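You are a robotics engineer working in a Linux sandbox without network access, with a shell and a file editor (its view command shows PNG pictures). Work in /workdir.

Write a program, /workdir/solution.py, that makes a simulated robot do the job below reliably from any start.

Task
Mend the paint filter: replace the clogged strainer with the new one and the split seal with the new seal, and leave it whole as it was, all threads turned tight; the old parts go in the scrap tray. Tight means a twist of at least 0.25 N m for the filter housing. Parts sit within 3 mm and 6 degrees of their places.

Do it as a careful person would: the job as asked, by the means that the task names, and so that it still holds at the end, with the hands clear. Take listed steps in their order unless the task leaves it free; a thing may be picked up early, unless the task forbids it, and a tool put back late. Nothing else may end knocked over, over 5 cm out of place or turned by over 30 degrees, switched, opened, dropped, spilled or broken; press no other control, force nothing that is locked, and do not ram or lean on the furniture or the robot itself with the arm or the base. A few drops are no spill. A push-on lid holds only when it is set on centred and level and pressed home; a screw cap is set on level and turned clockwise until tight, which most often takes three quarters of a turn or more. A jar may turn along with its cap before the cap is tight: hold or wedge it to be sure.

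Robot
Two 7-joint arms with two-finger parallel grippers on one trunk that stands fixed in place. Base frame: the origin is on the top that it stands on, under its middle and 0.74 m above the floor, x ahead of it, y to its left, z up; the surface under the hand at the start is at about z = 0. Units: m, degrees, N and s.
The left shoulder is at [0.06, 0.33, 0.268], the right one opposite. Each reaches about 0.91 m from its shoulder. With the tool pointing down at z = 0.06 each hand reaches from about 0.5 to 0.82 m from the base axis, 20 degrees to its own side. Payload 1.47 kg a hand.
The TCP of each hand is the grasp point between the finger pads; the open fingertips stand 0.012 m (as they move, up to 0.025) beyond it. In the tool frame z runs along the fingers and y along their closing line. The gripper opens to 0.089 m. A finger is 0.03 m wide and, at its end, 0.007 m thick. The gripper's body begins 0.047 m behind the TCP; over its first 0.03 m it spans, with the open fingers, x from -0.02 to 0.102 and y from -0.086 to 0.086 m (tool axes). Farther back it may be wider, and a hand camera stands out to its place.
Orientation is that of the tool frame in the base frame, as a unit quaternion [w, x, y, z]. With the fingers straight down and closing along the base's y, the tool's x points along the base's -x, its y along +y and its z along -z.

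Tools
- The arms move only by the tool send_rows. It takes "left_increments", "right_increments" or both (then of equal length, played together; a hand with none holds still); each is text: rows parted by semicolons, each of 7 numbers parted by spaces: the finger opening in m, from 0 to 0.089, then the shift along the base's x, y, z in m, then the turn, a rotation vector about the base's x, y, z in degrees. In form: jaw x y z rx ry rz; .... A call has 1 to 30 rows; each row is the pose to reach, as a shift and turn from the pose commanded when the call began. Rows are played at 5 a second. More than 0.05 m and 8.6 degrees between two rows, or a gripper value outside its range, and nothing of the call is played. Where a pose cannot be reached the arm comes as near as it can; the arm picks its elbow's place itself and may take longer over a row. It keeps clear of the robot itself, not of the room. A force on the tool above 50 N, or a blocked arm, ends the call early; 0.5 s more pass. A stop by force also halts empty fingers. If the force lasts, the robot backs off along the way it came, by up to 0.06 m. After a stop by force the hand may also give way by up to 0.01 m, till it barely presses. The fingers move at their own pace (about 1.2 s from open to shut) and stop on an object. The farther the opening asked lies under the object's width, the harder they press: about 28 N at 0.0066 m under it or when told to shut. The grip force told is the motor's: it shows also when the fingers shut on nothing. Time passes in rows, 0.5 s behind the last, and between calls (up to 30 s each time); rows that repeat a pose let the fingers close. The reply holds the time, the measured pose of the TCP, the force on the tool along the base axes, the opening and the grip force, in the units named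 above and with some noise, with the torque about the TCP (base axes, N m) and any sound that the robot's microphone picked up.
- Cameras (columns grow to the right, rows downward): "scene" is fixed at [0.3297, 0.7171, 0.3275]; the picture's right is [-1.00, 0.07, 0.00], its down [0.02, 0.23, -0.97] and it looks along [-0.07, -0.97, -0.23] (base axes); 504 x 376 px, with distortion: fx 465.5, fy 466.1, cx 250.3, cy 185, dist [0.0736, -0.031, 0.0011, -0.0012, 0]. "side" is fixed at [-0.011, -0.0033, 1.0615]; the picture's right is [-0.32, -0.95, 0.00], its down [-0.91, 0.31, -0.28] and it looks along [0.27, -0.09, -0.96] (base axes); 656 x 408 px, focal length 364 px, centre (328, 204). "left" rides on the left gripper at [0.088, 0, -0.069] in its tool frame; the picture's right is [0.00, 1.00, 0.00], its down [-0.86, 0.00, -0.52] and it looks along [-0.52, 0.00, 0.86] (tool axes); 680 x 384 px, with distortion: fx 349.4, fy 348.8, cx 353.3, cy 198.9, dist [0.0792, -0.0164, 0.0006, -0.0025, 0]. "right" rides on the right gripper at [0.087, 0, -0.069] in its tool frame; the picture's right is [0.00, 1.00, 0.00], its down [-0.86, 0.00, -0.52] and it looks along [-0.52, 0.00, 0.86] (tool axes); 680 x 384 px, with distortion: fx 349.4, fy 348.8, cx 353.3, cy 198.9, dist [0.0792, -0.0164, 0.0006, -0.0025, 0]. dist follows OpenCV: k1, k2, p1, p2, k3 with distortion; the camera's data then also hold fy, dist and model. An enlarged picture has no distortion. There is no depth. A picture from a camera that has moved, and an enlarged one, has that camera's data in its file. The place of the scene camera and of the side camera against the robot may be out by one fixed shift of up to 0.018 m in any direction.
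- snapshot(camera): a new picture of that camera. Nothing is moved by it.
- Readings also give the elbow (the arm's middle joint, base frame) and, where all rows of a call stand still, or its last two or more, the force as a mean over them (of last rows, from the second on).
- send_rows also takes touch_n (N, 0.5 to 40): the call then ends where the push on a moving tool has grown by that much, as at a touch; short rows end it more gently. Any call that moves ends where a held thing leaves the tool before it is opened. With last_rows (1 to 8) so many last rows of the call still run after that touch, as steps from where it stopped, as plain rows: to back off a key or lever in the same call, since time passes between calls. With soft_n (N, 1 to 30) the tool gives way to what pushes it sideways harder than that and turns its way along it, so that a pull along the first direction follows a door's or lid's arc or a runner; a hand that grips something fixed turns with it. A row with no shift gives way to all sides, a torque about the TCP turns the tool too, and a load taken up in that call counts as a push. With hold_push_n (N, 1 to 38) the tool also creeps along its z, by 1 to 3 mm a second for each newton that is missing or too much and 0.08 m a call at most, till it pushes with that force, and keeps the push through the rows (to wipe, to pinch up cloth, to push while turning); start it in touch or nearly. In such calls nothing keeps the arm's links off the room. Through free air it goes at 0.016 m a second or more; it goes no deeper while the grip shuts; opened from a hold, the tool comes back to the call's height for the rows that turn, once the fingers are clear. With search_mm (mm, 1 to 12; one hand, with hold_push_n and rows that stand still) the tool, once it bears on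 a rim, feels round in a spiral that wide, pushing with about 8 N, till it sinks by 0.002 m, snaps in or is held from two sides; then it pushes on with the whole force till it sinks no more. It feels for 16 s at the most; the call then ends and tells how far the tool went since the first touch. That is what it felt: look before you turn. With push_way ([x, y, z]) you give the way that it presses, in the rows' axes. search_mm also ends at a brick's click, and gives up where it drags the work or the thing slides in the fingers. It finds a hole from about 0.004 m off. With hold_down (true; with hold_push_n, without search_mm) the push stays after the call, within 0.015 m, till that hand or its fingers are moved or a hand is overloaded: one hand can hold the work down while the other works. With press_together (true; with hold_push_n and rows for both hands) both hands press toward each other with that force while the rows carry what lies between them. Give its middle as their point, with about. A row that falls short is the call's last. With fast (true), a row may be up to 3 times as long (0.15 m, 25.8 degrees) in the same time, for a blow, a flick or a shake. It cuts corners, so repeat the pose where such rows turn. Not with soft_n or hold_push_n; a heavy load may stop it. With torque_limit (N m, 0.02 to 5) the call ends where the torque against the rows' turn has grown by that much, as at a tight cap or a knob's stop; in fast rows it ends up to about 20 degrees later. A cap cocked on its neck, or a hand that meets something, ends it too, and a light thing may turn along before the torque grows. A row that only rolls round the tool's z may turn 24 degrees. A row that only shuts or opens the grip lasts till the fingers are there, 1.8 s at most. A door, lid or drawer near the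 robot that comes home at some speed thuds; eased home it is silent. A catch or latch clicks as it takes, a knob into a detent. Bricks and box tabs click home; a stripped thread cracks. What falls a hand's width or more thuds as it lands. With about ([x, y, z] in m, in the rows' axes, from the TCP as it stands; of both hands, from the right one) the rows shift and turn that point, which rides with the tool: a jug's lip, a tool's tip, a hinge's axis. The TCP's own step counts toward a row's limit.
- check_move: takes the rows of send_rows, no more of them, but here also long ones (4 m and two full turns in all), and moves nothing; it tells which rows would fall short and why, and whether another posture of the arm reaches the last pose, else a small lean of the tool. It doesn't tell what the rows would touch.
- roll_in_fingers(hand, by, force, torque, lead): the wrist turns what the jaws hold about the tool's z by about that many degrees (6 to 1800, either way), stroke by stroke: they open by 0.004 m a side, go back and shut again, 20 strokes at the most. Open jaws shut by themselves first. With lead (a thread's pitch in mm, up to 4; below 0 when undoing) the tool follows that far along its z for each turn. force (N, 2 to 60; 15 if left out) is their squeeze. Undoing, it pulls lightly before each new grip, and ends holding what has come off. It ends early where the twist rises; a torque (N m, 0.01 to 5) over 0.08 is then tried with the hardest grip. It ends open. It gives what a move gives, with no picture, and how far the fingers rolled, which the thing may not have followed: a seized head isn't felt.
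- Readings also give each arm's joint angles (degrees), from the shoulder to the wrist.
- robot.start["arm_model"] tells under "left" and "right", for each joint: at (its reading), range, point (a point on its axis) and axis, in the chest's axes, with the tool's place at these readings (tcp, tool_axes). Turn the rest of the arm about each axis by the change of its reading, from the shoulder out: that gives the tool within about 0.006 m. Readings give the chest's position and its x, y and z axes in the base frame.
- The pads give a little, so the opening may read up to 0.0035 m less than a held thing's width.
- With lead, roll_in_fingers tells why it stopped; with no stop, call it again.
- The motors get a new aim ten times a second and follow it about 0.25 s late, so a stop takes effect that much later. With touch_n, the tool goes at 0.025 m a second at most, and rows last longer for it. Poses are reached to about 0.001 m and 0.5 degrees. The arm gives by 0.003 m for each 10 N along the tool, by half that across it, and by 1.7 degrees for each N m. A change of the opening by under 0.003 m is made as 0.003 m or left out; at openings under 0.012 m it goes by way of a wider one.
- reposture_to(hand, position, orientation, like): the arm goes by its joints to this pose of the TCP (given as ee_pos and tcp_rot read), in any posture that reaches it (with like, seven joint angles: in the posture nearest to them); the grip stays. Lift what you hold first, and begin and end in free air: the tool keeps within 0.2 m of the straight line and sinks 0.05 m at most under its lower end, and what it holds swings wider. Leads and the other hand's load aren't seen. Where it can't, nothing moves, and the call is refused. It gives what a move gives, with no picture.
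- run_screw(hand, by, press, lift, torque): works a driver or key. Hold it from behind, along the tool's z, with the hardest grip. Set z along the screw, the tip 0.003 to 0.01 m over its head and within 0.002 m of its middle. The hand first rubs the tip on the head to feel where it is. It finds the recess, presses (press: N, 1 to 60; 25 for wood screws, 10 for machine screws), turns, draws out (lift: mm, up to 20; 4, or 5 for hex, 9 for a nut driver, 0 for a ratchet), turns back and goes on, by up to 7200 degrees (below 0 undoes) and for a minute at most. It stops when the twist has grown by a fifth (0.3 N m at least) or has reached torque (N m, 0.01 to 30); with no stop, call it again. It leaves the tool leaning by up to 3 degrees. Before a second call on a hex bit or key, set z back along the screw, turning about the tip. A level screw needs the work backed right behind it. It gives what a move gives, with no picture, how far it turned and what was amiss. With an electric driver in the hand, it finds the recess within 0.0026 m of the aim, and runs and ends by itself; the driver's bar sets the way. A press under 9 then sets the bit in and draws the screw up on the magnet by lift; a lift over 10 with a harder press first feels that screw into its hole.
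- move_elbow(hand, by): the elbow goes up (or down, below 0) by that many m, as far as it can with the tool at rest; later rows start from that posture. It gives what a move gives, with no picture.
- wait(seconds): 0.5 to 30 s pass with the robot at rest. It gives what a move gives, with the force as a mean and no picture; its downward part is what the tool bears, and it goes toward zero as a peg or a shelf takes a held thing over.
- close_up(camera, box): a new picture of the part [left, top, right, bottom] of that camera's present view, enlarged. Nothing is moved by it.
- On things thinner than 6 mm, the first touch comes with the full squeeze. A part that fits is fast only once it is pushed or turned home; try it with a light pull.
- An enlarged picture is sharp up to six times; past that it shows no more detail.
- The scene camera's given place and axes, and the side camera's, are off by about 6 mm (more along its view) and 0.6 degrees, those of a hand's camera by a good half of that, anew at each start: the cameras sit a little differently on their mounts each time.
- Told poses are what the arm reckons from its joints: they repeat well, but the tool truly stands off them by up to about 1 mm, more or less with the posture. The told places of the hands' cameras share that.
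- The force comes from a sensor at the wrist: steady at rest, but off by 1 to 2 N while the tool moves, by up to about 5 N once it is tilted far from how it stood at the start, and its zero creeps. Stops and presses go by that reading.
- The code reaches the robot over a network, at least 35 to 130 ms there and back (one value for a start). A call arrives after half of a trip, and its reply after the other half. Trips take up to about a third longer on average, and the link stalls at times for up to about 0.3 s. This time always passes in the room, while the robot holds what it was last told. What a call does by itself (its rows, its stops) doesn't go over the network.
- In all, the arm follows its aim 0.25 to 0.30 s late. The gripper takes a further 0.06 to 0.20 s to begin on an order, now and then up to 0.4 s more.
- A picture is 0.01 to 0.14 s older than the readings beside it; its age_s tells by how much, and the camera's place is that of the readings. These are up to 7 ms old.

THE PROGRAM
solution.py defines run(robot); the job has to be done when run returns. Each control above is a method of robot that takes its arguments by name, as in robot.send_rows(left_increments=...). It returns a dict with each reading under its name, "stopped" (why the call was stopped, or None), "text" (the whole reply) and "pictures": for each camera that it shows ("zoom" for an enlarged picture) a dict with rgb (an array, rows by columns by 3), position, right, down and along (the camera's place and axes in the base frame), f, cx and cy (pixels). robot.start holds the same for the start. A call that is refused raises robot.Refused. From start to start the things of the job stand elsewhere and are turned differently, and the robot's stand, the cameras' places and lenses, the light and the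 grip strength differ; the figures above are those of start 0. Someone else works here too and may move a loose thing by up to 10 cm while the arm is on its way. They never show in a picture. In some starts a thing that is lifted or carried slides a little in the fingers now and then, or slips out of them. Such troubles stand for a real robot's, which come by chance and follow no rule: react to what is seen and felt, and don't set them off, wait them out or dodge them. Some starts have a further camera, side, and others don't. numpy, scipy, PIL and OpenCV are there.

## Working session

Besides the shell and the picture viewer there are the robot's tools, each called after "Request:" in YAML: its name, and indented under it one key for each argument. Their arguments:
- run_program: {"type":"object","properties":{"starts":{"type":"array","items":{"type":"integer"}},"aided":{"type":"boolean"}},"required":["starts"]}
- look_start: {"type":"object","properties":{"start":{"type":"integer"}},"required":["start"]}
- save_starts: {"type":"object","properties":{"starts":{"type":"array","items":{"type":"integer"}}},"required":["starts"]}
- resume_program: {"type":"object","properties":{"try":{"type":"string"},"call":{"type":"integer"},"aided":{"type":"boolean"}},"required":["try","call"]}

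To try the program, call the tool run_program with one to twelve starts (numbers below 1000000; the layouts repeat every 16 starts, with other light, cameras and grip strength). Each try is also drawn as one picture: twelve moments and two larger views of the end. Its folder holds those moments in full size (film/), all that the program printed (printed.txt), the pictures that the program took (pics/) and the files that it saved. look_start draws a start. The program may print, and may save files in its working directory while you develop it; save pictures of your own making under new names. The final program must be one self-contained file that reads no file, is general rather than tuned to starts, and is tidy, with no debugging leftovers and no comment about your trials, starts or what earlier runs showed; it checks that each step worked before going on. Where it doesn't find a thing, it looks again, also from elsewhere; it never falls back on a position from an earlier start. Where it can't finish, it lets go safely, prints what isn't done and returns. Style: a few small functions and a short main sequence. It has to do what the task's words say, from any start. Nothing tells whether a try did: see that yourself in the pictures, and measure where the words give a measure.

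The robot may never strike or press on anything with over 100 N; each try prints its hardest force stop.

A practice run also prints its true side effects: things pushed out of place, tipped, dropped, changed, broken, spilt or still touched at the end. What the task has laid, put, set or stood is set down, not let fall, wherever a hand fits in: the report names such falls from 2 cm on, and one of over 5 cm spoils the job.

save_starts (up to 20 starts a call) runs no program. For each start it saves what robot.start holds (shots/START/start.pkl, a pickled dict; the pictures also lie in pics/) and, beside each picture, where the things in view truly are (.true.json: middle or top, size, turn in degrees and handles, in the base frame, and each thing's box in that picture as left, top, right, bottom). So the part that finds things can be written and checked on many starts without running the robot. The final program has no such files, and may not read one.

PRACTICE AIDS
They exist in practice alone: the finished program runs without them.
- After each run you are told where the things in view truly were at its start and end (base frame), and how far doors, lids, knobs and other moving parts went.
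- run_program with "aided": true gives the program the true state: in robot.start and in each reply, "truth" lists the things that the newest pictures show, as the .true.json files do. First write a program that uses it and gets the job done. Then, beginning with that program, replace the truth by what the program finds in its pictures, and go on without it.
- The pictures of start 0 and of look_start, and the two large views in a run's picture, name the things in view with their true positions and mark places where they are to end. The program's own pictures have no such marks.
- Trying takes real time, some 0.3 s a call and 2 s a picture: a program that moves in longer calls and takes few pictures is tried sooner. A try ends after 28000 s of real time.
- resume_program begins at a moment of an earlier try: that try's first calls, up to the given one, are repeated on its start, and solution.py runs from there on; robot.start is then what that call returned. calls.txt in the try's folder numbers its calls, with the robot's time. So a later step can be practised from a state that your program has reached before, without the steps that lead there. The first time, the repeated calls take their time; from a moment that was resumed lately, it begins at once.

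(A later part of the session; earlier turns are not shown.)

```bash
cd /workdir && ls && ls dev && cat dev/mk.sh && wc -l dev/main.py && sed -n 1,330p dev/main.py
```

```text
dev
pics
runs
shots
solution.py
start0
tmp
bench
collect.py
data.py
dropper.py
ed.py
ev.py
grid.py
lg.sh
main.py
main_v1.py
main_v2.py
main_v3.py
main_v4.py
mk.sh
odd.py
slipper.py
st.sh
sum.sh
vis.py
wrap.py
x.sh
xlib.py
#!/bin/bash
cd /workdir/dev; cat main.py $1 wrap.py > /workdir/solution.py; python3 -c "import ast;ast.parse(open('/workdir/solution.py').read())"
906 dev/main.py
"""Mend the paint filter: take it apart, swap the strainer and the seal, and screw it together again."""
from collections import namedtuple
from contextlib import suppress
from functools import cached_property
from itertools import product

import cv2
import numpy as np
from scipy import ndimage, optimize
from scipy.spatial.transform import Rotation

# knob: radius and height of what stands on the closed top of a cap; seat: height of the part's foot in the filter;
# entry: height at which it first meets the filter; grasp: height of the TCP over its foot;
# edges: the least score of its outline where it stands; sure: the score of a pose that leaves no doubt.
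Part = namedtuple("Part", "name colour radius bore height knob seat entry grasp edges sure")
HOUSING = Part("housing", "dark", 0.025, 0.019, 0.110, (0.018, 0.0035), 0.060, 0.071, 0.090, 0.17, 0.2)
RETAINER = Part("retainer", "red", 0.014, 0.009, 0.016, (0.0065, 0.006), 0.141, 0.151, 0.027, 0.3, 0.33)
CORE = Part("core", "dark", 0.008, 0, 0.094, None, 0.056, 0.071, 0.090, 0.26, 0.36)
NEW_STRAINER = Part("new strainer", "blue", 0.013, 0.0088, 0.070, None, 0.071, 0.151, 0.064, 0.26, 0.21)
NEW_SEAL = Part("new seal", "green", 0.026, 0.019, 0.009, None, 0.051, 0.071, 0.0238, 0.26, 0.26)
OLD_STRAINER = NEW_STRAINER._replace(name="clogged strainer", colour="pale")
OLD_SEAL = NEW_SEAL._replace(name="split seal", colour="brown")

THREAD_LENGTH, THREAD_PITCH, TIGHT = 0.0048, 1.5, 0.5
TRAY_HALF, TRAY_RIM, TRAY_FLOOR = np.array([0.08, 0.065]), 0.035, 0.004
OPEN, CARRY, LOOK, SURVEY = 0.089, 0.2, 0.22, 0.42
UP = np.array([0.0, 0.0, 1.0])
CELL = 0.005
GRID = np.stack(np.meshgrid(np.arange(-0.1, 0.95, CELL), np.arange(-0.75, 0.75, CELL), indexing="ij"), -1)
# The rounds of a search for a pose: how many guesses are kept, how many each begets, and how far those scatter.
ROUNDS = ((400, 25, 0.004), (600, 5, 0.002), (100, 20, 0.002), (50, 30, 0.0015), (20, 50, 0.001), (10, 50, 0.0005), (1, 1, 0))
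CLEAR_EDGE, FAINT = 0.35, 0.03
Find = namedtuple("Find", "score middle axis floor")
Pose = namedtuple("Pose", "point twist pitch cost")


class Trouble(Exception):
    """A step that could not be done."""


class Slipped(Exception):
    """The held part left the fingers."""


# ---------------------------------------------------------------- geometry

def wrap(degrees):
    return (degrees + 180) % 360 - 180


def unit(vectors):
    return vectors / np.linalg.norm(vectors, axis=-1, keepdims=True)


def apart(a, b):
    return np.linalg.norm(np.asarray(a)[..., :2] - np.asarray(b)[..., :2], axis=-1)


def azimuth(vector):
    return np.degrees(np.arctan2(vector[1], vector[0]))


def at_height(points, z):
    xy = np.asarray(points, float)[..., :2]
    return np.concatenate([xy, np.full(xy.shape[:-1] + (1,), z)], -1)


def turned(degrees):
    return Rotation.from_euler("z", degrees, degrees=True)


def tilt(axis):
    return np.degrees(np.arccos(np.clip(axis[2], -1, 1)))


def pointing_down(heading, pitch=0):
    """The tool's orientation with the camera's side toward heading, and the fingers swung that way by pitch."""
    return Rotation.from_euler("ZXY", [heading, 180, pitch], degrees=True)


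def circle(radius, z, count=8):
    angles = np.arange(count) * 2 * np.pi / count
    return np.c_[radius * np.cos(angles), radius * np.sin(angles), np.full(count, z)]


def square(half, step):
    ticks = np.arange(-half, half + step / 2, step)
    return at_height(np.stack(np.meshgrid(ticks, ticks), -1).reshape(-1, 2), 0)


def cells(points):
    """The map's cells under these points."""
    return tuple(np.round((points[:, :2] - GRID[0, 0]) / CELL).astype(int).clip(0, np.array(GRID.shape[:2]) - 1).T)


def fingertip(gap):
    """How far the fingertips stand beyond the TCP at this opening."""
    return np.sqrt(0.055 ** 2 - (gap / 2 - 0.009) ** 2) - 0.030


def opening(part):
    """The opening that passes over a part: least for a seal, which may lie in a narrow gap."""
    return 2 * part.radius + (0.009 if part.height < 0.01 else 0.016)


def finger_points(gap):
    """Points in the ends of the fingers, in the tool frame."""
    return np.array([[x, sign * (gap / 2 + out), fingertip(gap) - up]
                     for up, half in ((0.002, 0.015), (0.015, 0.02), (0.03, 0.022)) for x in np.linspace(-half, half, 7)
                     for sign in (-1, 1) for out in (0, 0.004, 0.008)])


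def gripper_points(gap):
    """Points on the gripper and the wrist, in the tool frame."""
    tip = fingertip(gap)
    finger = ((0, 0), (0.008, 0), (0.016, 0.025), (0.03, 0.04), (0.042, 0.055))
    points = [[x, sign * (gap / 2 + out), tip - up] for x in (-0.016, 0, 0.016) for sign in (-1, 1) for out, up in finger]
    points += [[x, y, -0.047] for x in np.arange(-0.025, 0.111, 0.015) for y in np.linspace(-0.05, 0.05, 7)]
    return np.vstack([points, *(circle(0.048, z, 12) for z in np.arange(-0.08, -0.3, -0.035))])


# ---------------------------------------------------------------- seeing

def sample(image, pixels):
    grid = pixels.reshape(len(pixels), -1, 2).astype(np.float32)
    return cv2.remap(image, grid, None, cv2.INTER_LINEAR).reshape(pixels.shape[:-1])


class View:
    """One picture of a hand's camera, with its colours balanced on the grey fingers."""

    def __init__(self, picture, tcp, tool, gap, bias=(0, 0, 0)):
        self.lens = picture["f"], picture["fy"], picture["cx"], picture["cy"], *picture["dist"]
        self.eye = np.array(picture["position"]) - tool.apply(bias)
        self.axes = np.array([picture[axis] for axis in ("right", "down", "along")])
        self.tcp, self.tool = tcp, tool
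        self.clear = np.ones(picture["rgb"].shape[:2], np.float32)
        tip = fingertip(gap) + 0.002
        for sign in (-1, 1):
            self.hide(tcp + tool.apply([[x, sign * (gap / 2 + out), z] for x in (-0.016, 0.016)
                                        for out, z in ((-0.002, tip), (0.008, tip), (-0.002, -0.03), (0.018, -0.03))]))
        level = np.log(cv2.GaussianBlur(picture["rgb"].astype(np.float32), (0, 0), 0.8) + 8)
        self.light = level.mean(-1)
        self.steepness = ndimage.gaussian_gradient_magnitude(self.light, 1.0)
        self.chroma = level[..., :2] - level[..., 1:]
        self.chroma -= np.median(self.chroma[cv2.erode(1 - self.clear, np.ones((25, 25))) > 0], 0)
        self.clear[:4] = 0
        self.colours = {}

    def project(self, points):
        fx, fy, cx, cy, k1, k2, p1, p2, k3 = self.lens
        x, y, z = np.tensordot(self.axes, points - self.eye, (1, -1)).astype(np.float32)
        z = np.maximum(z, 0.01)
        x, y = np.clip(x / z, -1.6, 1.6), np.clip(y / z, -1.2, 1.2)
        r = x * x + y * y
        gain = 1 + r * (k1 + r * (k2 + r * k3))
        return np.stack([fx * (x * gain + 2 * p1 * x * y + p2 * (r + 2 * x * x)) + cx,
                         fy * (y * gain + 2 * p2 * x * y + p1 * (r + 2 * y * y)) + cy], -1)

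    def hide(self, corners):
        """Leave out what lies behind a known body with these corners."""
        cv2.fillConvexPoly(self.clear, cv2.convexHull(self.project(corners).astype(np.int32)), 0)

    def colour(self, name):
        """How well each pixel fits a colour, from 0 to 1."""
        if name in self.colours:
            return self.colours[name]
        red, green = np.moveaxis(self.chroma, -1, 0)
        shade = np.percentile(self.light, 75) - self.light
        fits = {"red": (red - green - 0.3) / 0.3,
                "green": np.minimum(-red, green) / 0.15 - 0.3,
                "blue": cv2.dilate(np.minimum(-red, -green), np.ones((5, 5))) / 0.1 - 0.7,
                "wood": np.minimum((0.5 * red + 0.87 * green) / 0.1, 3 - abs(0.87 * red - 0.5 * green) / 0.06),
                "brown": np.minimum((0.87 * red - 0.5 * green) / 0.06, 2 - red / 0.4),
                "pale": np.min([ndimage.gaussian_filter(self.steepness, 2) / 0.02 - 1, 2 - shade / 0.2, 3 + (red + green) / 0.1], 0),
                "dark": np.minimum(shade / 0.3 - 0.5, 3 - np.hypot(red, green) / 0.08)}
        return self.colours.setdefault(name, np.clip(fits[name], 0, 1))

    @cached_property
    def bench(self):
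        """The pixels that show bare wood: large smooth warm patches, and the pale wear that joins them."""
        warm, rosy = self.chroma @ [0.5, 0.87], self.chroma @ [0.87, -0.5]
        plain = (warm < 0.6) & (abs(rosy) < 0.12) & (self.clear > 0)
        plain &= self.steepness < 0.03
        patches, _ = ndimage.label(ndimage.binary_opening(plain & (warm > 0.14), iterations=3))
        bare = (np.bincount(patches.ravel()) > 1500)[patches] & (patches > 0)
        if bare.any():
            pale = (warm > 0.04) & (self.light > np.median(self.light[bare]) - 0.1)
            bare = ndimage.binary_propagation(bare, mask=ndimage.binary_opening(plain & (pale | (warm > 0.14)), iterations=3))
            specks, _ = ndimage.label(~bare)
            bare |= (np.bincount(specks.ravel()) < 120)[specks]
        return cv2.erode(bare * self.clear, np.ones((5, 5)))

    @cached_property
    def slopes(self):
        right, down = np.gradient(np.dstack([self.light, 1.5 * self.chroma]), axis=(1, 0))
        return (right * right).sum(-1), (right * down).sum(-1), (down * down).sum(-1)

    def edge_score(self, points, tangents, shown, cap=np.inf):
        """How strongly the picture shows edges through these points along these tangents, and what share it sees."""
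        pixels = self.project(points)
        x, y = np.moveaxis(unit(self.project(points + 0.001 * tangents) - pixels + 1e-9), -1, 0)
        xx, xy, yy = (sample(image, pixels) for image in self.slopes)
        contrast = np.maximum((xx - yy) * (y * y - x * x) - 4 * xy * x * y, 0) ** 0.25
        weights = sample(self.clear, pixels) * shown / shown.sum(-1, keepdims=True)
        return (np.minimum(contrast, cap) * weights).sum(-1), weights.sum(-1)


def frames(axes, toward):
    """For each axis, the rows of a frame that has it as z and has x leaning toward a direction."""
    side = unit(np.cross(axes, toward))
    return np.stack(np.broadcast_arrays(np.cross(side, axes), side, axes), -2)


def outline(part, feet, axes, eye):
    """For each pose of a part: points on its edges, their tangents, and which of them are seen from eye."""
    frame = frames(axes, eye - feet)
    distance, _, level = np.einsum("nij,nj->in", frame, eye - feet)[..., None]
    cylinders = [(part.radius, 0, part.height, True)]
    if part.knob:
        cylinders.append((part.knob[0], part.height, part.height + part.knob[1], level > -0.3 * distance))
    edges = []
    for radius, low, high, shown in cylinders:
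        limb = np.minimum(radius / distance, 1)
        for z, faces_eye in ((low, level < 0), (high, level > high)):
            rim = circle(radius, z, int(1800 * radius) + 8)
            edges.append((rim, np.cross(UP, rim) / radius, shown & (faces_eye | (rim[:, 0] > radius * limb))))
        steps = np.arange(low + 0.002, high - 0.001, 0.003)
        for across in (-np.sqrt(1 - limb ** 2), np.sqrt(1 - limb ** 2)):
            edges.append((np.stack(np.broadcast_arrays(radius * limb, radius * across, steps), -1), UP, shown & (limb < 1)))
    for z, faces_eye in ((0, level < 0), (part.height, level > part.height))[:bool(part.bore) * (1 if part.knob else 2)]:
        rim = circle(part.bore, z, int(1800 * part.bore) + 8)
        edges.append((rim, np.cross(UP, rim) / part.bore, faces_eye))
    edges = [np.broadcast_arrays(points, tangents, shown[..., None]) for points, tangents, shown in edges]
    points, tangents, shown = (np.concatenate(column, 1) for column in zip(*edges))
    return feet[:, None] + points @ frame, tangents @ frame, shown[..., 0]


def fit_outline(view, part, foot, reach):
    """Slide the outline of a standing part onto the picture's edges; gives its foot and the score."""
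    for shifts in (square(reach, 0.001), square(0.001, 0.0002)):
        scores, _ = view.edge_score(*outline(part, foot + shifts, UP, view.eye))
        foot = foot + shifts[scores.argmax()]
    return foot, scores.max()


def colour_share(views, colour, points, spread=1):
    """How much of each set of points shows a colour."""
    total, seen = 0, 0.3
    for view in views:
        pixels = view.project(points)
        total += sample(cv2.dilate(view.colour(colour), np.ones((spread, spread))) * view.clear, pixels).mean(-1)
        seen += sample(view.clear, pixels).mean(-1)
    return total / seen


def solidity(views, points):
    """Near 1 for each set of points through which no view sees bare wood."""
    return np.prod([1 - sample(view.bench, view.project(points)).mean(-1) for view in views], 0)


def colour_score(views, colour, inside, outside, feet):
    """For each foot, how much more of a colour lies on the points inside a thing than on those around it."""
    return colour_share(views, colour, feet[:, None] + inside, 3) - colour_share(views, colour, feet[:, None] + outside)


def colour_points(part):
    """Points that show a standing part's colour, and points around it that do not."""
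    tube = part.bore and not part.knob
    wall = (part.radius + part.bore) / 2 if tube else 0.8 * part.radius
    levels = (0.003, part.height - 0.003) if tube else np.linspace(0.003, part.height - 0.002, 4)
    return (np.vstack([circle(wall, z, 16 // len(levels)) for z in levels]),
            np.vstack([circle(part.radius + 0.017, z) for z in (part.height / 2, part.height)]))


def peaks(places, scores, count, spacing):
    """The best-scoring places, well apart from each other."""
    for _ in range(count):
        place, score = places[scores.argmax()], scores.max()
        scores = np.where(apart(places, place) < spacing, -1, scores)
        if score > 0.04:
            yield place, score


def spot(views, part, feet):
    """The likeliest of these feet for a standing part, by colour and outline; None if it is not there."""
    inside, outside = colour_points(part)
    best, found = 0, None
    for guess, colour in peaks(feet, colour_score(views, part.colour, inside, outside, feet), 6, 0.03):
        fits = [fit_outline(view, part, guess, 0.016) for view in views
                if sample(view.clear, view.project(guess + inside)).mean() > 0.9]
        edges = np.percentile([score for _, score in fits] or [0], 75)
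        dbg('  cand', part.name, guess, colour, edges, len(fits))
        if edges > part.edges and colour * edges ** 2 > best:
            best, found = colour * edges ** 2, np.median([foot for foot, _ in fits], 0)
    return found


def resting_height(part, axes):
    """How high the middle of a part is when it rests on a level top with these axes."""
    corners = [(part.radius, -part.height / 2), (part.radius, part.height / 2)]
    if part.knob:
        corners.append((part.knob[0], part.height / 2 + part.knob[1]))
    return np.max([radius * np.hypot(axes[..., 0], axes[..., 1]) - z * axes[..., 2] for radius, z in corners], 0)


def ribs(views, middle, axis):
    """How strongly the housing shows ribs on the half that this axis points to."""
    wall = np.linspace(0.012, 0.042, 20)[:, None, None] * UP + circle(HOUSING.radius, 0, 100)[np.arange(-14, 15)]
    shades = [sample(view.light, view.project(middle + wall @ frames(axis, view.eye - middle))).mean(0) for view in views]
    return abs(np.diff(shades, 3)).mean()


def first_guesses(part, place, random):
    """Many middles and axes with which a part might lie near a place on the bench, or sit on its seat."""
    if place[2]:
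        axes = unit(UP + random.normal(size=(3000, 3)) * random.choice([0.01, 0.2], (3000, 1)))
        middles = random.choice(square(0.004, 0.002), len(axes)) + at_height(axes, 0) * part.height / 4
    else:
        kinds = random.choice([[1, 1, 1], [1, 1, 0.01], [0.01, 0.01, 1]], 30000, p=[0.45, 0.45, 0.1])
        axes = unit(random.normal(size=kinds.shape) * kinds)
        middles = random.choice(square(0.01 + part.height / 2, 0.002), len(axes))
    middles[:, 2] = resting_height(part, axes) + np.maximum(random.normal(-0.008, 0.015, len(axes)), 0)
    return place + middles, axes


def find_pose(views, earlier, part, place):
    """How a part lies near a place: guesses close in on its outline and on colour that the earlier views lack."""
    random = np.random.default_rng(0)
    middles, axes = first_guesses(part, place, random)
```

```bash
cd /workdir && sed -n 330,900p dev/main.py
```

```text
    middles, axes = first_guesses(part, place, random)
    inside = colour_points(part)[0] - part.height / 2 * UP
    for kept, brood, scatter in ROUNDS:
        points = middles[:, None] + inside @ frames(axes, UP + 0.01)
        floating = abs(middles[:, 2] - place[2] - resting_height(part, axes))
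        scores = colour_share(views, part.colour, points) * solidity(views, points) / (1 + np.minimum(floating, 0.01) / 0.04)
        if len(axes) <= 3000:
            feet = middles - axes * part.height / 2
            edges, seen = np.sum([view.edge_score(*outline(part, feet, axes, view.eye), CLEAR_EDGE) for view in views], 0)
            scores *= (edges / CLEAR_EDGE / (seen + 0.3)) ** 2
        if not place[2]:
            scores *= (1 - 0.8 * colour_share(earlier, part.colour, points)) ** 2
        best = np.repeat(np.argsort(-scores)[:kept], brood)
        middles = middles[best] + random.normal(0, scatter, (len(best), 3))
        axes = unit(axes[best] + random.normal(0, scatter / max(part.height / 2, part.radius), (len(best), 3)))
    middle, axis = middles[0], axes[0]
    if ribs(views, middle, -axis) > ribs(views, middle, axis) if part is HOUSING else not part.knob and axis[2] < 0:
        axis = -axis
    dbg('  pose', part.name, place, middle, axis, scores.max())
    if tilt(axis) < 8 and abs(middle[2] - place[2] - part.height / 2) < 0.007:
        foot = spot(views, part, at_height(middle, place[2])[None])
        if foot is not None:
            return Find(1.5 * scores.max(), foot + part.height / 2 * UP, UP, place[2])
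    return Find(scores.max(), middle, axis, place[2])


def leads(views, earlier, part, places):
    """The places that show most of a part's colour that the earlier views did not."""
    inside = circle(np.hypot(*colour_points(part)[0][0, :2]), min(part.radius, part.height / 2))
    outside = circle(part.height / 2 + part.radius + 0.015, 0.01)
    now, before = (colour_score(pictures, part.colour, inside, outside, places) for pictures in (views, earlier))
    return [place for place, _ in peaks(places, (now - np.maximum(before, 0)) * solidity(views, places[:, None] + inside), 4, 0.06)]


def spot_tray(views, centres):
    """The tray's middle and turn, searched round these centres; None if it is not there."""
    ticks = np.linspace(-1, 1, 7)
    border = np.array([[x, y] for x in ticks for y in ticks if max(abs(x), abs(y)) == 1])
    inside = np.vstack([at_height(border * (TRAY_HALF - 0.006), 0.03), at_height(border[::3] * 0.04, 0.02)])
    outside = at_height(border * (TRAY_HALF + 0.008), 0.03)
    centre = centres[colour_score(views, "red", circle(0.045, 0.02), circle(0.13, 0.02), centres).argmax()]
    yaw = 0
    for shifts, turns in ((square(0.04, 0.008), range(0, 180, 12)), (square(0.008, 0.002), range(-9, 10, 3))):
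        scores = np.array([colour_score(views, "red", turned(yaw + turn).apply(inside), turned(yaw + turn).apply(outside),
                                        centre + shifts) for turn in turns])
        turn, shift = np.unravel_index(scores.argmax(), scores.shape)
        centre, yaw = centre + shifts[shift], yaw + turns[turn]
    dbg('  tray', centre, yaw, scores.max())
    return (centre, yaw) if scores.max() > 0.4 else None


def carve(views):
    """A map of heights over the bench: a place is free where bare wood is seen through it."""
    levels = np.r_[0:0.1:0.01, 0.1:0.42:0.02]
    free = []
    for z in levels:
        pixels = [view.project(at_height(GRID, z)) for view in views]
        bare = sum(sample(view.bench, at) > 0.5 for view, at in zip(views, pixels))
        seen = sum(sample(view.clear, at) > 0.5 for view, at in zip(views, pixels))
        free.append(bare >= np.clip(seen / 3, 1, 2))
    free = np.array(free)
    free[:5] = np.logical_and.accumulate(free[4::-1])[::-1]  # a pipe may run over bare wood
    return np.where(free.any(0), levels[free.argmax(0)], 0.45)


# ---------------------------------------------------------------- moving

class Hand:
    """One arm with its gripper and camera."""

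    def __init__(self, robot, side):
        self.robot, self.side, self.reply = robot, side, robot.start
        self.model = robot.start["arm_model"][side]
        self.base = np.array(self.model["point"][0][:2])
        self.outward = np.sign(self.base[1])
        self.sense = self.model["axis"][0][2]
        self.jaw, self.aim, self.bias = OPEN, self.tool, np.zeros(3)

    def read(self, name):
        return np.array(self.reply[f"{self.side}_{name}"])

    @property
    def position(self):
        return self.read("ee_pos")

    @property
    def tool(self):
        return Rotation.from_quat(self.read("tcp_rot"), scalar_first=True)

    @property
    def twist(self):
        """The tool's heading, counted from the direction in which the arm stretches."""
        return -self.sense * self.read("joint angles")[6]

    def orientation(self, point, twist, pitch=0):
        return pointing_down(azimuth(point[:2] - self.base) + twist, pitch)

    def tool_pose(self, joints):
        turn, shift = np.eye(3), np.array(self.robot.start["chest position"])
        for axis, point, at, angle in zip(self.model["axis"], self.model["point"], self.model["at"], joints):
            step = Rotation.from_rotvec(unit(np.array(axis)) * (angle - at), degrees=True).as_matrix()
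            shift, turn = shift + turn @ (point - step @ point), turn @ step
        return turn @ self.model["tcp"] + shift, Rotation.from_matrix(turn @ np.transpose(self.model["tool_axes"]))

    def posture(self, point, twist, pitch=0):
        """Joint angles that reach a pose with the elbow up; None if there are none."""
        def miss(angles):
            at, tool = self.tool_pose(np.insert(angles, 2, 0))
            return np.r_[at - point, 0.2 * (tool * aim.inv()).as_rotvec()]
        aim = self.orientation(point, twist, pitch)
        guess = [self.sense * azimuth(point[:2] - self.base), 0, 100, 0, 80, -self.sense * twist]
        bounds = (np.delete(self.model["range"], 2, 0) + [2, -2]).T
        fit = optimize.least_squares(miss, np.clip(guess, *bounds), bounds=bounds)
        return np.insert(fit.x, 2, 0) if np.linalg.norm(fit.fun) < 0.002 else None

    def note(self, reply):
        """Keep a move's reply; False if the move was stopped."""
        self.reply = reply
        if "left the tool" in (reply["stopped"] or ""):
            raise Slipped
        return not reply["stopped"]

    def swing(self, point, aim, joints):
        try:
            reply = self.robot.reposture_to(hand=self.side, position=point.tolist(), like=[float(a) for a in joints],
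                                            orientation=aim.as_quat(scalar_first=True).tolist())
        except self.robot.Refused:
            return False
        self.aim = aim
        return self.note(reply)

    def go(self, point, twist, pitch=0):
        """Swing through free air to a pose; False where that did not work."""
        joints = self.posture(point, twist, pitch)
        return joints is not None and self.swing(point, self.orientation(point, twist, pitch), joints)

    def play(self, rows, **options):
        text = ";".join(" ".join(f"{value:.5f}" for value in (self.jaw, *row)) for row in rows)
        return self.note(self.robot.send_rows(**{f"{self.side}_increments": text}, **options))

    def slide(self, target, step=0.02, **options):
        """Line up over or under the target, then go to its height; False where a force ended the move."""
        while True:
            shift = target - self.position
            turn = (self.aim * self.tool.inv()).as_rotvec(degrees=True)
            count = int(abs(shift[2]) / step) + 1
            rows = [[*shift[:2], shift[2] * (k + 1) / count, *turn] for k in range(min(count, 28))]
            if not self.play(rows + rows[-1:] * (count <= 28), **options):
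                return False
            if count <= 28 or abs(target[2] - self.position[2]) > abs(shift[2]) - step:
                return True

    def rise(self, z):
        if self.position[2] < z - 0.005:
            self.slide(at_height(self.position, z), 0.01)

    def spin(self, twist):
        """Turn the tool on the spot."""
        by = twist - self.twist
        steps = np.linspace(0, by, int(abs(by) / 20) + 2)[1:]
        self.aim = turned(by) * self.aim
        self.play([[0, 0, 0, 0, 0, step] for step in (*steps, by)])

    def comes_away(self):
        """Pull lightly on what is held; False, with the hand back in place, if it is fast."""
        start = self.position
        loose = self.slide(start + 0.012 * UP, 0.002, touch_n=7)
        if not loose:
            self.slide(start, 0.002)
        return loose

    def fingers(self, gap):
        self.jaw = gap
        self.play([[0] * 6] * 3)

    def look(self):
        self.reply = self.robot.wait(seconds=0.5)
        picture = self.robot.snapshot(camera=self.side)["pictures"][self.side]
        return View(picture, self.position, self.tool, self.read("finger_gap"), self.bias)

    def look_round(self, point, twists):
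        return [self.look() for twist in sorted(twists, reverse=bool(self.twist > 0)) if self.go(point, twist)]

    def tighten(self):
        """Roll what is held clockwise; gives how far it went until the twist rose, or 0 if it never did."""
        rolled = 0
        for _ in range(6):
            self.note(self.robot.roll_in_fingers(hand=self.side, by=900, lead=THREAD_PITCH, force=30, torque=TIGHT))
            self.aim, self.jaw = pointing_down(azimuth(self.tool.apply([1, 0, 0]))), OPEN
            rolled += self.reply["fingers rolled"]
            if "rose" in (self.reply["stopped"] or ""):
                return rolled
        return 0

    def holds(self, part):
        return self.read("grip_force") > 5 and abs(self.read("finger_gap") - 2 * part.radius + 0.001) < 0.004


# ---------------------------------------------------------------- the bench

class Bench:
    """What stands where: the fixed surroundings as a map of heights, the filter, the tray and the parts."""

    def __init__(self, views):
        self.views, self.ground = views, carve(views)
        near_wood = ndimage.uniform_filter((self.ground == 0) * 1.0, 41) > 0.15
        feet = at_height(GRID[(self.ground > 0) & near_wood], 0)
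        self.feet = {part: spot(views, part, at_height(feet, part.seat * (part is HOUSING)))
                     for part in (HOUSING, NEW_SEAL, NEW_STRAINER)}
        self.tray = spot_tray(views, feet)
        self.axis, self.guesses = self.feet[HOUSING], []

    def complete(self):
        return self.tray is not None and all(foot is not None for foot in self.feet.values())

    def over_tray(self, points, margin):
        centre, yaw = self.tray
        local = (points[..., :2] - centre[:2]) @ turned(yaw).as_matrix()[:2, :2]
        return (abs(local) < TRAY_HALF + margin).all(-1)

    def take_loose_things_off_the_map(self):
        for part in (NEW_SEAL, NEW_STRAINER):
            self.ground[apart(GRID, self.feet[part]) < part.radius + 0.018] = 0
        self.ground[self.over_tray(GRID, 0.012) | self.over_tray(GRID, 0.025) & (self.ground < 0.25)] = 0
        distance = apart(GRID, self.axis)
        base = np.select([distance < 0.02, distance < 0.045, distance < 0.1], [0.071, 0.051, 0.035], 1)
        self.ground = np.minimum(self.ground, base)

    def things(self, without):
        """A map of the heights of the tray and the parts."""
        heights = TRAY_RIM * (self.over_tray(GRID, 0.004) & ~self.over_tray(GRID, -0.012))
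        for part, foot in self.feet.items():
            if part is not without:
                heights = np.maximum(heights, (foot[2] + part.height + 0.005) * (apart(GRID, foot) < part.radius + 0.004))
        return heights

    def by_room(self, hand, part, poses, views):
        """These poses for handling a part, those first that keep the gripper clearest."""
        maps = [(weight * share, ndimage.maximum_filter(heights * scale, size))
                for heights, weight in ((self.ground, 1), (self.things(without=part), 5))
                for size, scale, share in ((1, 1, 1), (5, 1.15, 0.2), (9, 1.3, 0.05))]
        woods = [(view, view.colour("wood")) for view in views]
        gripper, fingers = gripper_points(opening(part)), finger_points(opening(part))

        def cost(pose):
            tool = hand.orientation(pose.point, pose.twist, pose.pitch)
            body, tips = pose.point + tool.apply(gripper), pose.point + tool.apply(fingers)
            clash = sum(weight * np.clip(heights[cells(body)] - body[:, 2], 0, 0.03).sum() for weight, heights in maps)
            if woods and tips[:, 2].min() < 0.02:
                clash += 10 * (1 - np.max([sample(wood, view.project(tips)) for view, wood in woods], 0).mean())
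            awkward = hand.posture(pose.point, pose.twist, pose.pitch) is None
            return pose.cost + clash + 2 * awkward + 1e-5 * abs(pose.twist - hand.twist)
        ranked = sorted(poses, key=cost)
        dbg('  poses', part.name, len(ranked), [(round(p.twist), round(p.pitch), round(float(cost(p)), 3)) for p in ranked[:3]])
        return ranked

    def post(self, hand, point, z):
        """The nearest place to a point where the hand can turn all round."""
        reach = apart(GRID, hand.base)
        roomy = GRID[(ndimage.distance_transform_edt(self.ground < 0.25) * CELL > 0.12) & (reach > 0.24) & (reach < 0.86 - 0.8 * z)]
        return at_height(roomy[apart(roomy, point).argmin()], z)

    def free_spots(self, hand, part, near, far):
        """Bare places this near and far from the shoulder, each with a cost: least for room, close to the filter."""
        taken = (self.ground + self.things(without=part) > 0) | self.over_tray(GRID, 0)
        room, spots = (ndimage.distance_transform_edt(~taken) * CELL)[::4, ::4], at_height(GRID[::4, ::4], 0)
        reach = apart(spots, hand.base)
        costs = 0.08 * apart(spots, self.axis) - np.minimum(room, 0.1)
        usable = (near < reach) & (reach < far) & (spots[..., 0] > 0.2) & (room > 0.035)
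        return sorted(zip(spots[usable], costs[usable]), key=lambda spot: spot[1])

    def tray_spots(self, hand, part):
        """Places at the tray's ends, each with a cost: the strainer leaves the handier end to the seal."""
        centre, yaw = self.tray
        corner = at_height(TRAY_HALF - part.radius - 0.02, 0)
        spots = [at_height(centre + turned(yaw).apply(corner * [x, y, 0]), TRAY_FLOOR) for x in (-1, 1) for y in (-1, 0, 1)]
        if part is OLD_SEAL:
            return [(spot, 10 * max(0.07 - apart(spot, self.feet[OLD_STRAINER]), 0)) for spot in spots]
        return [(spot, -abs(apart(spot, hand.base) - 0.45)) for spot in spots]


# ---------------------------------------------------------------- the job

def survey(robot):
    """Look over the bench with both hands, choose the working hand and fold the other arm away."""
    hands = [Hand(robot, side) for side in ("left", "right")]
    for hand in sorted(hands, key=lambda hand: hand.position[1] * hand.outward):
        hand.rise(SURVEY)
        hand.go(np.array([0.36, 0.18 * hand.outward, SURVEY]), 135 * np.sign(hand.twist))
    views = []
    for x in (0.36, 0.28, 0.44):
        for hand in hands:
            views += hand.look_round(np.array([x, 0.18 * hand.outward, SURVEY]), range(-150, 151, 75))
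        bench = Bench(views)
        if bench.complete():
            break
    else:
        raise Trouble("the filter, the new parts and the tray were not all found")
    bench.take_loose_things_off_the_map()
    places = np.array([bench.tray[0], *bench.feet.values()])
    worker, idle = sorted(hands, key=lambda hand: np.clip(abs(apart(places, hand.base) - 0.45), 0.23, 1).max())
    joints = [70, 0, -130 if apart(bench.axis, idle.base) < 0.35 else -70, 35, 0, 145, 0]
    idle.swing(*idle.tool_pose(joints), joints)
    return worker, bench


def centre_on_filter(hand, bench):
    """Views from all round give the filter's axis, and how far the camera sits off its told place."""
    for reach, twists in ((0.016, (-90, 90)), (0.004, (-135, -45, 45, 135))):
        views = hand.look_round(at_height(bench.axis, 0.25), twists)
        feet = np.array([fit_outline(view, HOUSING, bench.axis, reach)[0] for view in views])
        bench.axis = feet.mean(0)
        hand.bias += np.mean([view.tool.inv().apply(foot - bench.axis) for view, foot in zip(views, feet)], 0)
        dbg('axis', bench.axis, 'bias', hand.bias, (feet - bench.axis)[:, :2].ravel(), TRUE('filter housing'))
    for part in (HOUSING, RETAINER, OLD_STRAINER, CORE, OLD_SEAL):
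        bench.feet[part] = at_height(bench.axis, part.seat)


def look_at(hand, bench, part, point, z=LOOK, twists=range(-150, 151, 60)):
    """Views from all round a point, with the other parts that stand on the bench left out."""
    hand.rise(z)
    hand.fingers(OPEN)
    views = hand.look_round(bench.post(hand, point, z), twists)
    for view, (other, foot) in product(views, bench.feet.items()):
        if other is not part and foot[2] < 0.01:
            view.hide(foot + np.vstack([circle(other.radius + 0.004, level) for level in (0, other.height + 0.008)]))
    return views


def search(hand, bench, part):
    """Look ever wider for a part that may have fallen or been moved; gives how it lies, and the views."""
    last, finds = bench.feet[part], []
    earlier = () if part in (NEW_SEAL, NEW_STRAINER) else bench.views
    for lookout, z in [(last, LOOK), *((last + shift, SURVEY) for shift in (0, *circle(0.25, 0, 4)))]:
        views = look_at(hand, bench, part, lookout, z)
        area = at_height(GRID[(bench.ground < 0.1) & (apart(GRID, hand.position) < 1.2 * z)], 0)
        rough = [find_pose(views, earlier, part, place) for place in leads(views, earlier, part, area) + [at_height(bench.axis, part.seat)]]
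        find = max(rough, key=lambda find: find.score * all(apart(find.middle, seen.middle) > 0.03 for seen in finds))
        dbg('far', part.name, z, np.round([f.score for f in rough], 2), find.middle, TRUE(part.name))
        if z != LOOK or apart(find.middle, lookout) > 0.05:
            views = look_at(hand, bench, part, find.middle)
            find = find_pose(views, earlier, part, at_height(bench.axis if find.floor else find.middle, find.floor))
        dbg('near', part.name, find.score, find.middle, tilt(find.axis), azimuth(find.axis), TRUE(part.name))
        if find.score > part.sure:
            return find, views
        finds.append(find)
    find = max(finds, key=lambda find: find.score / 2 ** sum(apart(find.middle, guess) < 0.03 for guess in bench.guesses))
    if find.score < FAINT:
        raise Trouble(f"the {part.name} was not found")
    bench.guesses.append(find.middle)
    dbg('weak', part.name, find.score, find.middle)
    return find, ()


def locate(hand, bench, part, in_doubt):
    """Measure where the foot of a part is; gives its axis and the views."""
    guess = bench.feet[part]
    if not in_doubt:
        if apart(guess, bench.axis) < 0.005:
            return UP, ()
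        views = look_at(hand, bench, part, guess, twists=(-120, 0, 120))
        foot = spot(views, part, guess + square(0.02, 0.004))
        dbg('locate', part.name, 'guess', guess, foot, len(views), TRUE(part.name))
        if foot is not None:
            bench.feet[part] = foot
            return UP, views
    find, views = search(hand, bench, part)
    bench.feet[part] = find.middle - find.axis * part.height / 2
    return find.axis, views


def from_above(part, *spots):
    """The poses that hold a standing part at these spots, each of which is a foot with a cost."""
    return [Pose(foot + part.grasp * UP, twist, 0, cost) for foot, cost in spots for twist in range(-160, 161, 10)]


def hover(hand, bench, part, poses, z, views=()):
    """Swing over that one of these poses which leaves the gripper most room, and give it."""
    hand.rise(z)
    for pose in bench.by_room(hand, part, poses, views)[:40]:
        over, post = at_height(pose.point, z), bench.post(hand, pose.point, z)
        direct = apart(post, over) < 0.02 and not pose.pitch
        if (direct or hand.go(post, pose.twist)) and hand.go(over, pose.twist, pose.pitch):
            return pose
    raise Trouble(f"the place of the {part.name} is out of reach")


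def grasp(hand, bench, part, poses, views=(), middle=0):
    """Take a part; what the fingers meet before they are down by its middle is put on the map."""
    target = hover(hand, bench, part, poses, LOOK, views).point
    hand.jaw = opening(part)
    hand.slide(at_height(target, LOOK))
    if hand.slide(target + 0.008 * UP, 0.005, touch_n=6):
        hand.slide(target, 0.002, touch_n=6)
    tips = hand.position + hand.tool.apply(finger_points(hand.jaw))
    if hand.position[2] < target[2] + 0.004 or tips[:, 2].min() < middle:
        hand.fingers(0)
    else:
        np.maximum.at(bench.ground, cells(tips), tips[:, 2].min() + 0.02)
    dbg('grasp', part.name, hand.holds(part), 'off', (hand.position - target) * 1000, 'F', hand.tool.inv().apply(hand.read('contact_force')))
    return hand.holds(part)


def lower(hand, bench, part, poses, near=0.02):
    """Carry the held part to one of these poses and lower it until it touches; gives how far over the pose that was."""
    target = hover(hand, bench, part, poses, CARRY + part.grasp).point
    if hand.slide(target + near * UP, 0.005, touch_n=4):
        hand.slide(target - 0.008 * UP, 0.0015, touch_n=3)
    dbg('touch', part.name, (hand.position[2] - target[2]) * 1000)
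    return hand.position[2] - target[2]


def let_go(hand, bench, part):
    """Open the fingers and rise; shutting them again shows whether the part stayed behind."""
    if not hand.holds(part):
        raise Slipped
    start = hand.position
    bench.feet[part] = at_height(bench.axis, part.seat) if apart(start, bench.axis) < 0.015 else at_height(start, 0)
    for extra in (0, 0.012, 0.024):
        hand.fingers(min(opening(part) + extra, OPEN))
        hand.slide(start + 0.07 * UP, 0.01)
        hand.fingers(0)
        dbg('let go', part.name, not hand.holds(part), bench.feet[part])
        if not hand.holds(part):
            return
        hand.slide(start - 0.01 * UP, 0.003, touch_n=3)
    raise Trouble(f"the {part.name} clings to the fingers")


def park(hand, bench, part):
    lower(hand, bench, part, from_above(part, *bench.free_spots(hand, part, 0.24, 0.62)[:2]))
    let_go(hand, bench, part)
    return True


def scrap(hand, bench, part):
    """Put an old part in the tray, and see that the tray is still round it."""
    if lower(hand, bench, part, from_above(part, *bench.tray_spots(hand, part))) < 0.018:
        let_go(hand, bench, part)
    else:
        park(hand, bench, part)
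    centre, _ = bench.tray
    bench.tray = spot_tray(look_at(hand, bench, None, centre, twists=(-120, 0, 120)), centre + square(0.13, 0.01))
    dbg('tray', bench.tray, TRUE('scrap tray'))
    if bench.tray is None:
        raise Trouble("the tray was not found")
    return bench.over_tray(bench.feet[part], -part.radius)


def insert(hand, bench, part):
    """Lower a part into the filter; if it does not go home, park it to take it afresh."""
    rest = part.seat + THREAD_LENGTH * (part is HOUSING)
    target = at_height(bench.axis, rest + part.grasp)
    if lower(hand, bench, part, from_above(part, (at_height(bench.axis, rest), 0)), part.entry - rest + 0.015) > 0.003 and hand.holds(part):
        hand.play([[0] * 6] * 5, hold_push_n=6, search_mm=3)
        dbg('searched', part.name, (hand.position - target) * 1000)
        hand.slide(at_height(hand.position, target[2] - 0.006), 0.0015, touch_n=3)
        dbg('touch', part.name, (hand.position - target) * 1000)
    if hand.holds(part) and abs(hand.position[2] - target[2]) > 0.003:
        return not park(hand, bench, part)
    let_go(hand, bench, part)
    return True


def take_off(hand, bench, part):
    """Turn the housing anticlockwise, stroke by stroke, until it comes away under a light pull, and park it."""
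    for _ in range(12):
        if hand.comes_away():
            return park(hand, bench, part)
        hand.fingers(opening(part))
        hand.spin(-120)
        hand.fingers(0)
        hand.spin(120)
    raise Trouble("the housing does not come off")


def screw_on(hand, bench, part):
    """Set the housing on and tighten it; it has to take its whole thread before the twist rises."""
    if not (insert(hand, bench, part) and grasp(hand, bench, part, from_above(part, (bench.feet[part], 0)))):
        return False
    rolled = hand.tighten()
    dbg('tight', rolled, rolled > 0)
    if rolled < 800:
        hand.fingers(0)
        return not take_off(hand, bench, part)
    hand.rise(SURVEY)
    return True


def setting_down(part, middle, axis):
    """The pitch and the TCP's height that set down a part held this way, upright or else flat, and a cost."""
    pitches = np.arange(-30, 91)
    tools = Rotation.from_euler("XY", [[180, pitch] for pitch in pitches], degrees=True)
    axes = tools.apply(axis)
    heights = resting_height(part, axes) - tools.apply(middle)[:, 2]
    drops = np.maximum(0.001 - heights - (tools.as_matrix()[:, 2] @ gripper_points(2 * part.radius).T).min(1), 0)
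    leans = np.arctan2(apart(axes, UP), axes[:, 2] if part.knob else abs(axes[:, 2]))
    stands = (leans < 0.6 * np.arctan2(part.radius, part.height / 2)) & (drops < 0.003)
    costs = np.where(stands, leans + 100 * drops, 1.2 + abs(leans - np.pi / 2) + 30 * drops)
    return pitches[costs.argmin()], (heights + drops)[costs.argmin()], costs.min()


def side_grips(hand, part, middle, axis):
    """Poses that take a part across its axis; those cost more from which it cannot be swung upright."""
    levels = np.linspace(-1, 1, 5) * (part.height / 2 - 0.01) if part.height > 0.05 else [0.016 - part.height / 2]
    headings = range(0, 360, 20) if abs(axis[2]) > 0.96 else (azimuth(axis), azimuth(-axis))
    for level, heading, pitch in product(levels, headings, (-30, -15, 0, 15, 30, 45)):
        tool = pointing_down(heading, pitch)
        tip = middle + level * axis + tool.apply(0.012 * UP)
        tip[2] = max(tip[2], 0.002 + 0.015 * np.sin(np.radians(abs(pitch))))
        point = tip - tool.apply(fingertip(2 * part.radius) * UP)
        held = tool.inv().apply([middle - point, axis])
        if held[0, 2] - resting_height(part, held[1]) > -0.042:
            _, height, cost = setting_down(part, *held)
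            cost = 0.4 * cost + 0.003 * abs(pitch + 15) + 3 * abs(height - 0.7 * part.height)
            yield Pose(point, wrap(heading - azimuth(point[:2] - hand.base)), pitch, cost)


def stand_up(hand, bench, part, axis, views):
    """Take a part that has fallen or is hard to reach, and set it down in the open: upright, if the grip allows."""
    middle = bench.feet[part] + axis * part.height / 2
    if not (grasp(hand, bench, part, side_grips(hand, part, middle, axis), views, middle[2]) and hand.comes_away()):
        return
    pitch, height, _ = setting_down(part, *hand.tool.inv().apply([middle + 0.012 * UP - hand.position, axis]))
    dbg('tip', part.name, pitch, height, _)
    lower(hand, bench, part, [Pose(at_height(spot, height), twist, pitch, cost)
                              for spot, cost in bench.free_spots(hand, part, 0.38, 0.58)[::3] for twist in (-90, -65, 65, 90)])
    let_go(hand, bench, part)
    hand.rise(CARRY + 0.07)
    hand.go(hand.position, np.sign(hand.twist) * 90)


def move(hand, bench, part, put):
    """Take a part and put it somewhere, starting afresh whenever it was missed, lost or misplaced."""
    for attempt in range(14):
        try:
            axis, views = locate(hand, bench, part, in_doubt=attempt > 0)
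            foot = bench.feet[part]
            if attempt > 4 and put is scrap and bench.over_tray(foot + axis * part.height / 2, -0.012):
                return
            if axis is not UP or not 0.215 < apart(foot, hand.base) < 0.69:
                stand_up(hand, bench, part, axis, views)
            elif grasp(hand, bench, part, from_above(part, (foot, 0)), views) and put(hand, bench, part):
                return
        except Slipped:
            bench.feet[part] = at_height(hand.position, 0)
            dbg('slipped', part.name, hand.position)
        hand.fingers(opening(part))
    raise Trouble(f"the {part.name} could not be put in its place")


def withdraw(hand):
    """Set down whatever is still held, and take the hand away."""
    with suppress(Slipped):
        if hand.read("grip_force") > 5 and hand.read("finger_gap") > 0.005:
            hand.slide(at_height(hand.position, 0.02), 0.005, touch_n=4)
    hand.fingers(min(hand.read("finger_gap") + 0.012, OPEN))
    hand.rise(SURVEY)


STEPS = [(HOUSING, take_off), (RETAINER, park), (OLD_STRAINER, scrap), (CORE, park), (OLD_SEAL, scrap),
         (NEW_SEAL, insert), (CORE, insert), (NEW_STRAINER, insert), (RETAINER, insert), (HOUSING, screw_on)]


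def run(robot):
    hand, steps = None, list(STEPS)
    try:
        hand, bench = survey(robot)
        dbg('survey', hand.side, *[(p.name, np.round(f, 3), TRUE(p.name)) for p, f in bench.feet.items()], bench.tray, TRUE('scrap tray'))
        centre_on_filter(hand, bench)
        while steps:
```

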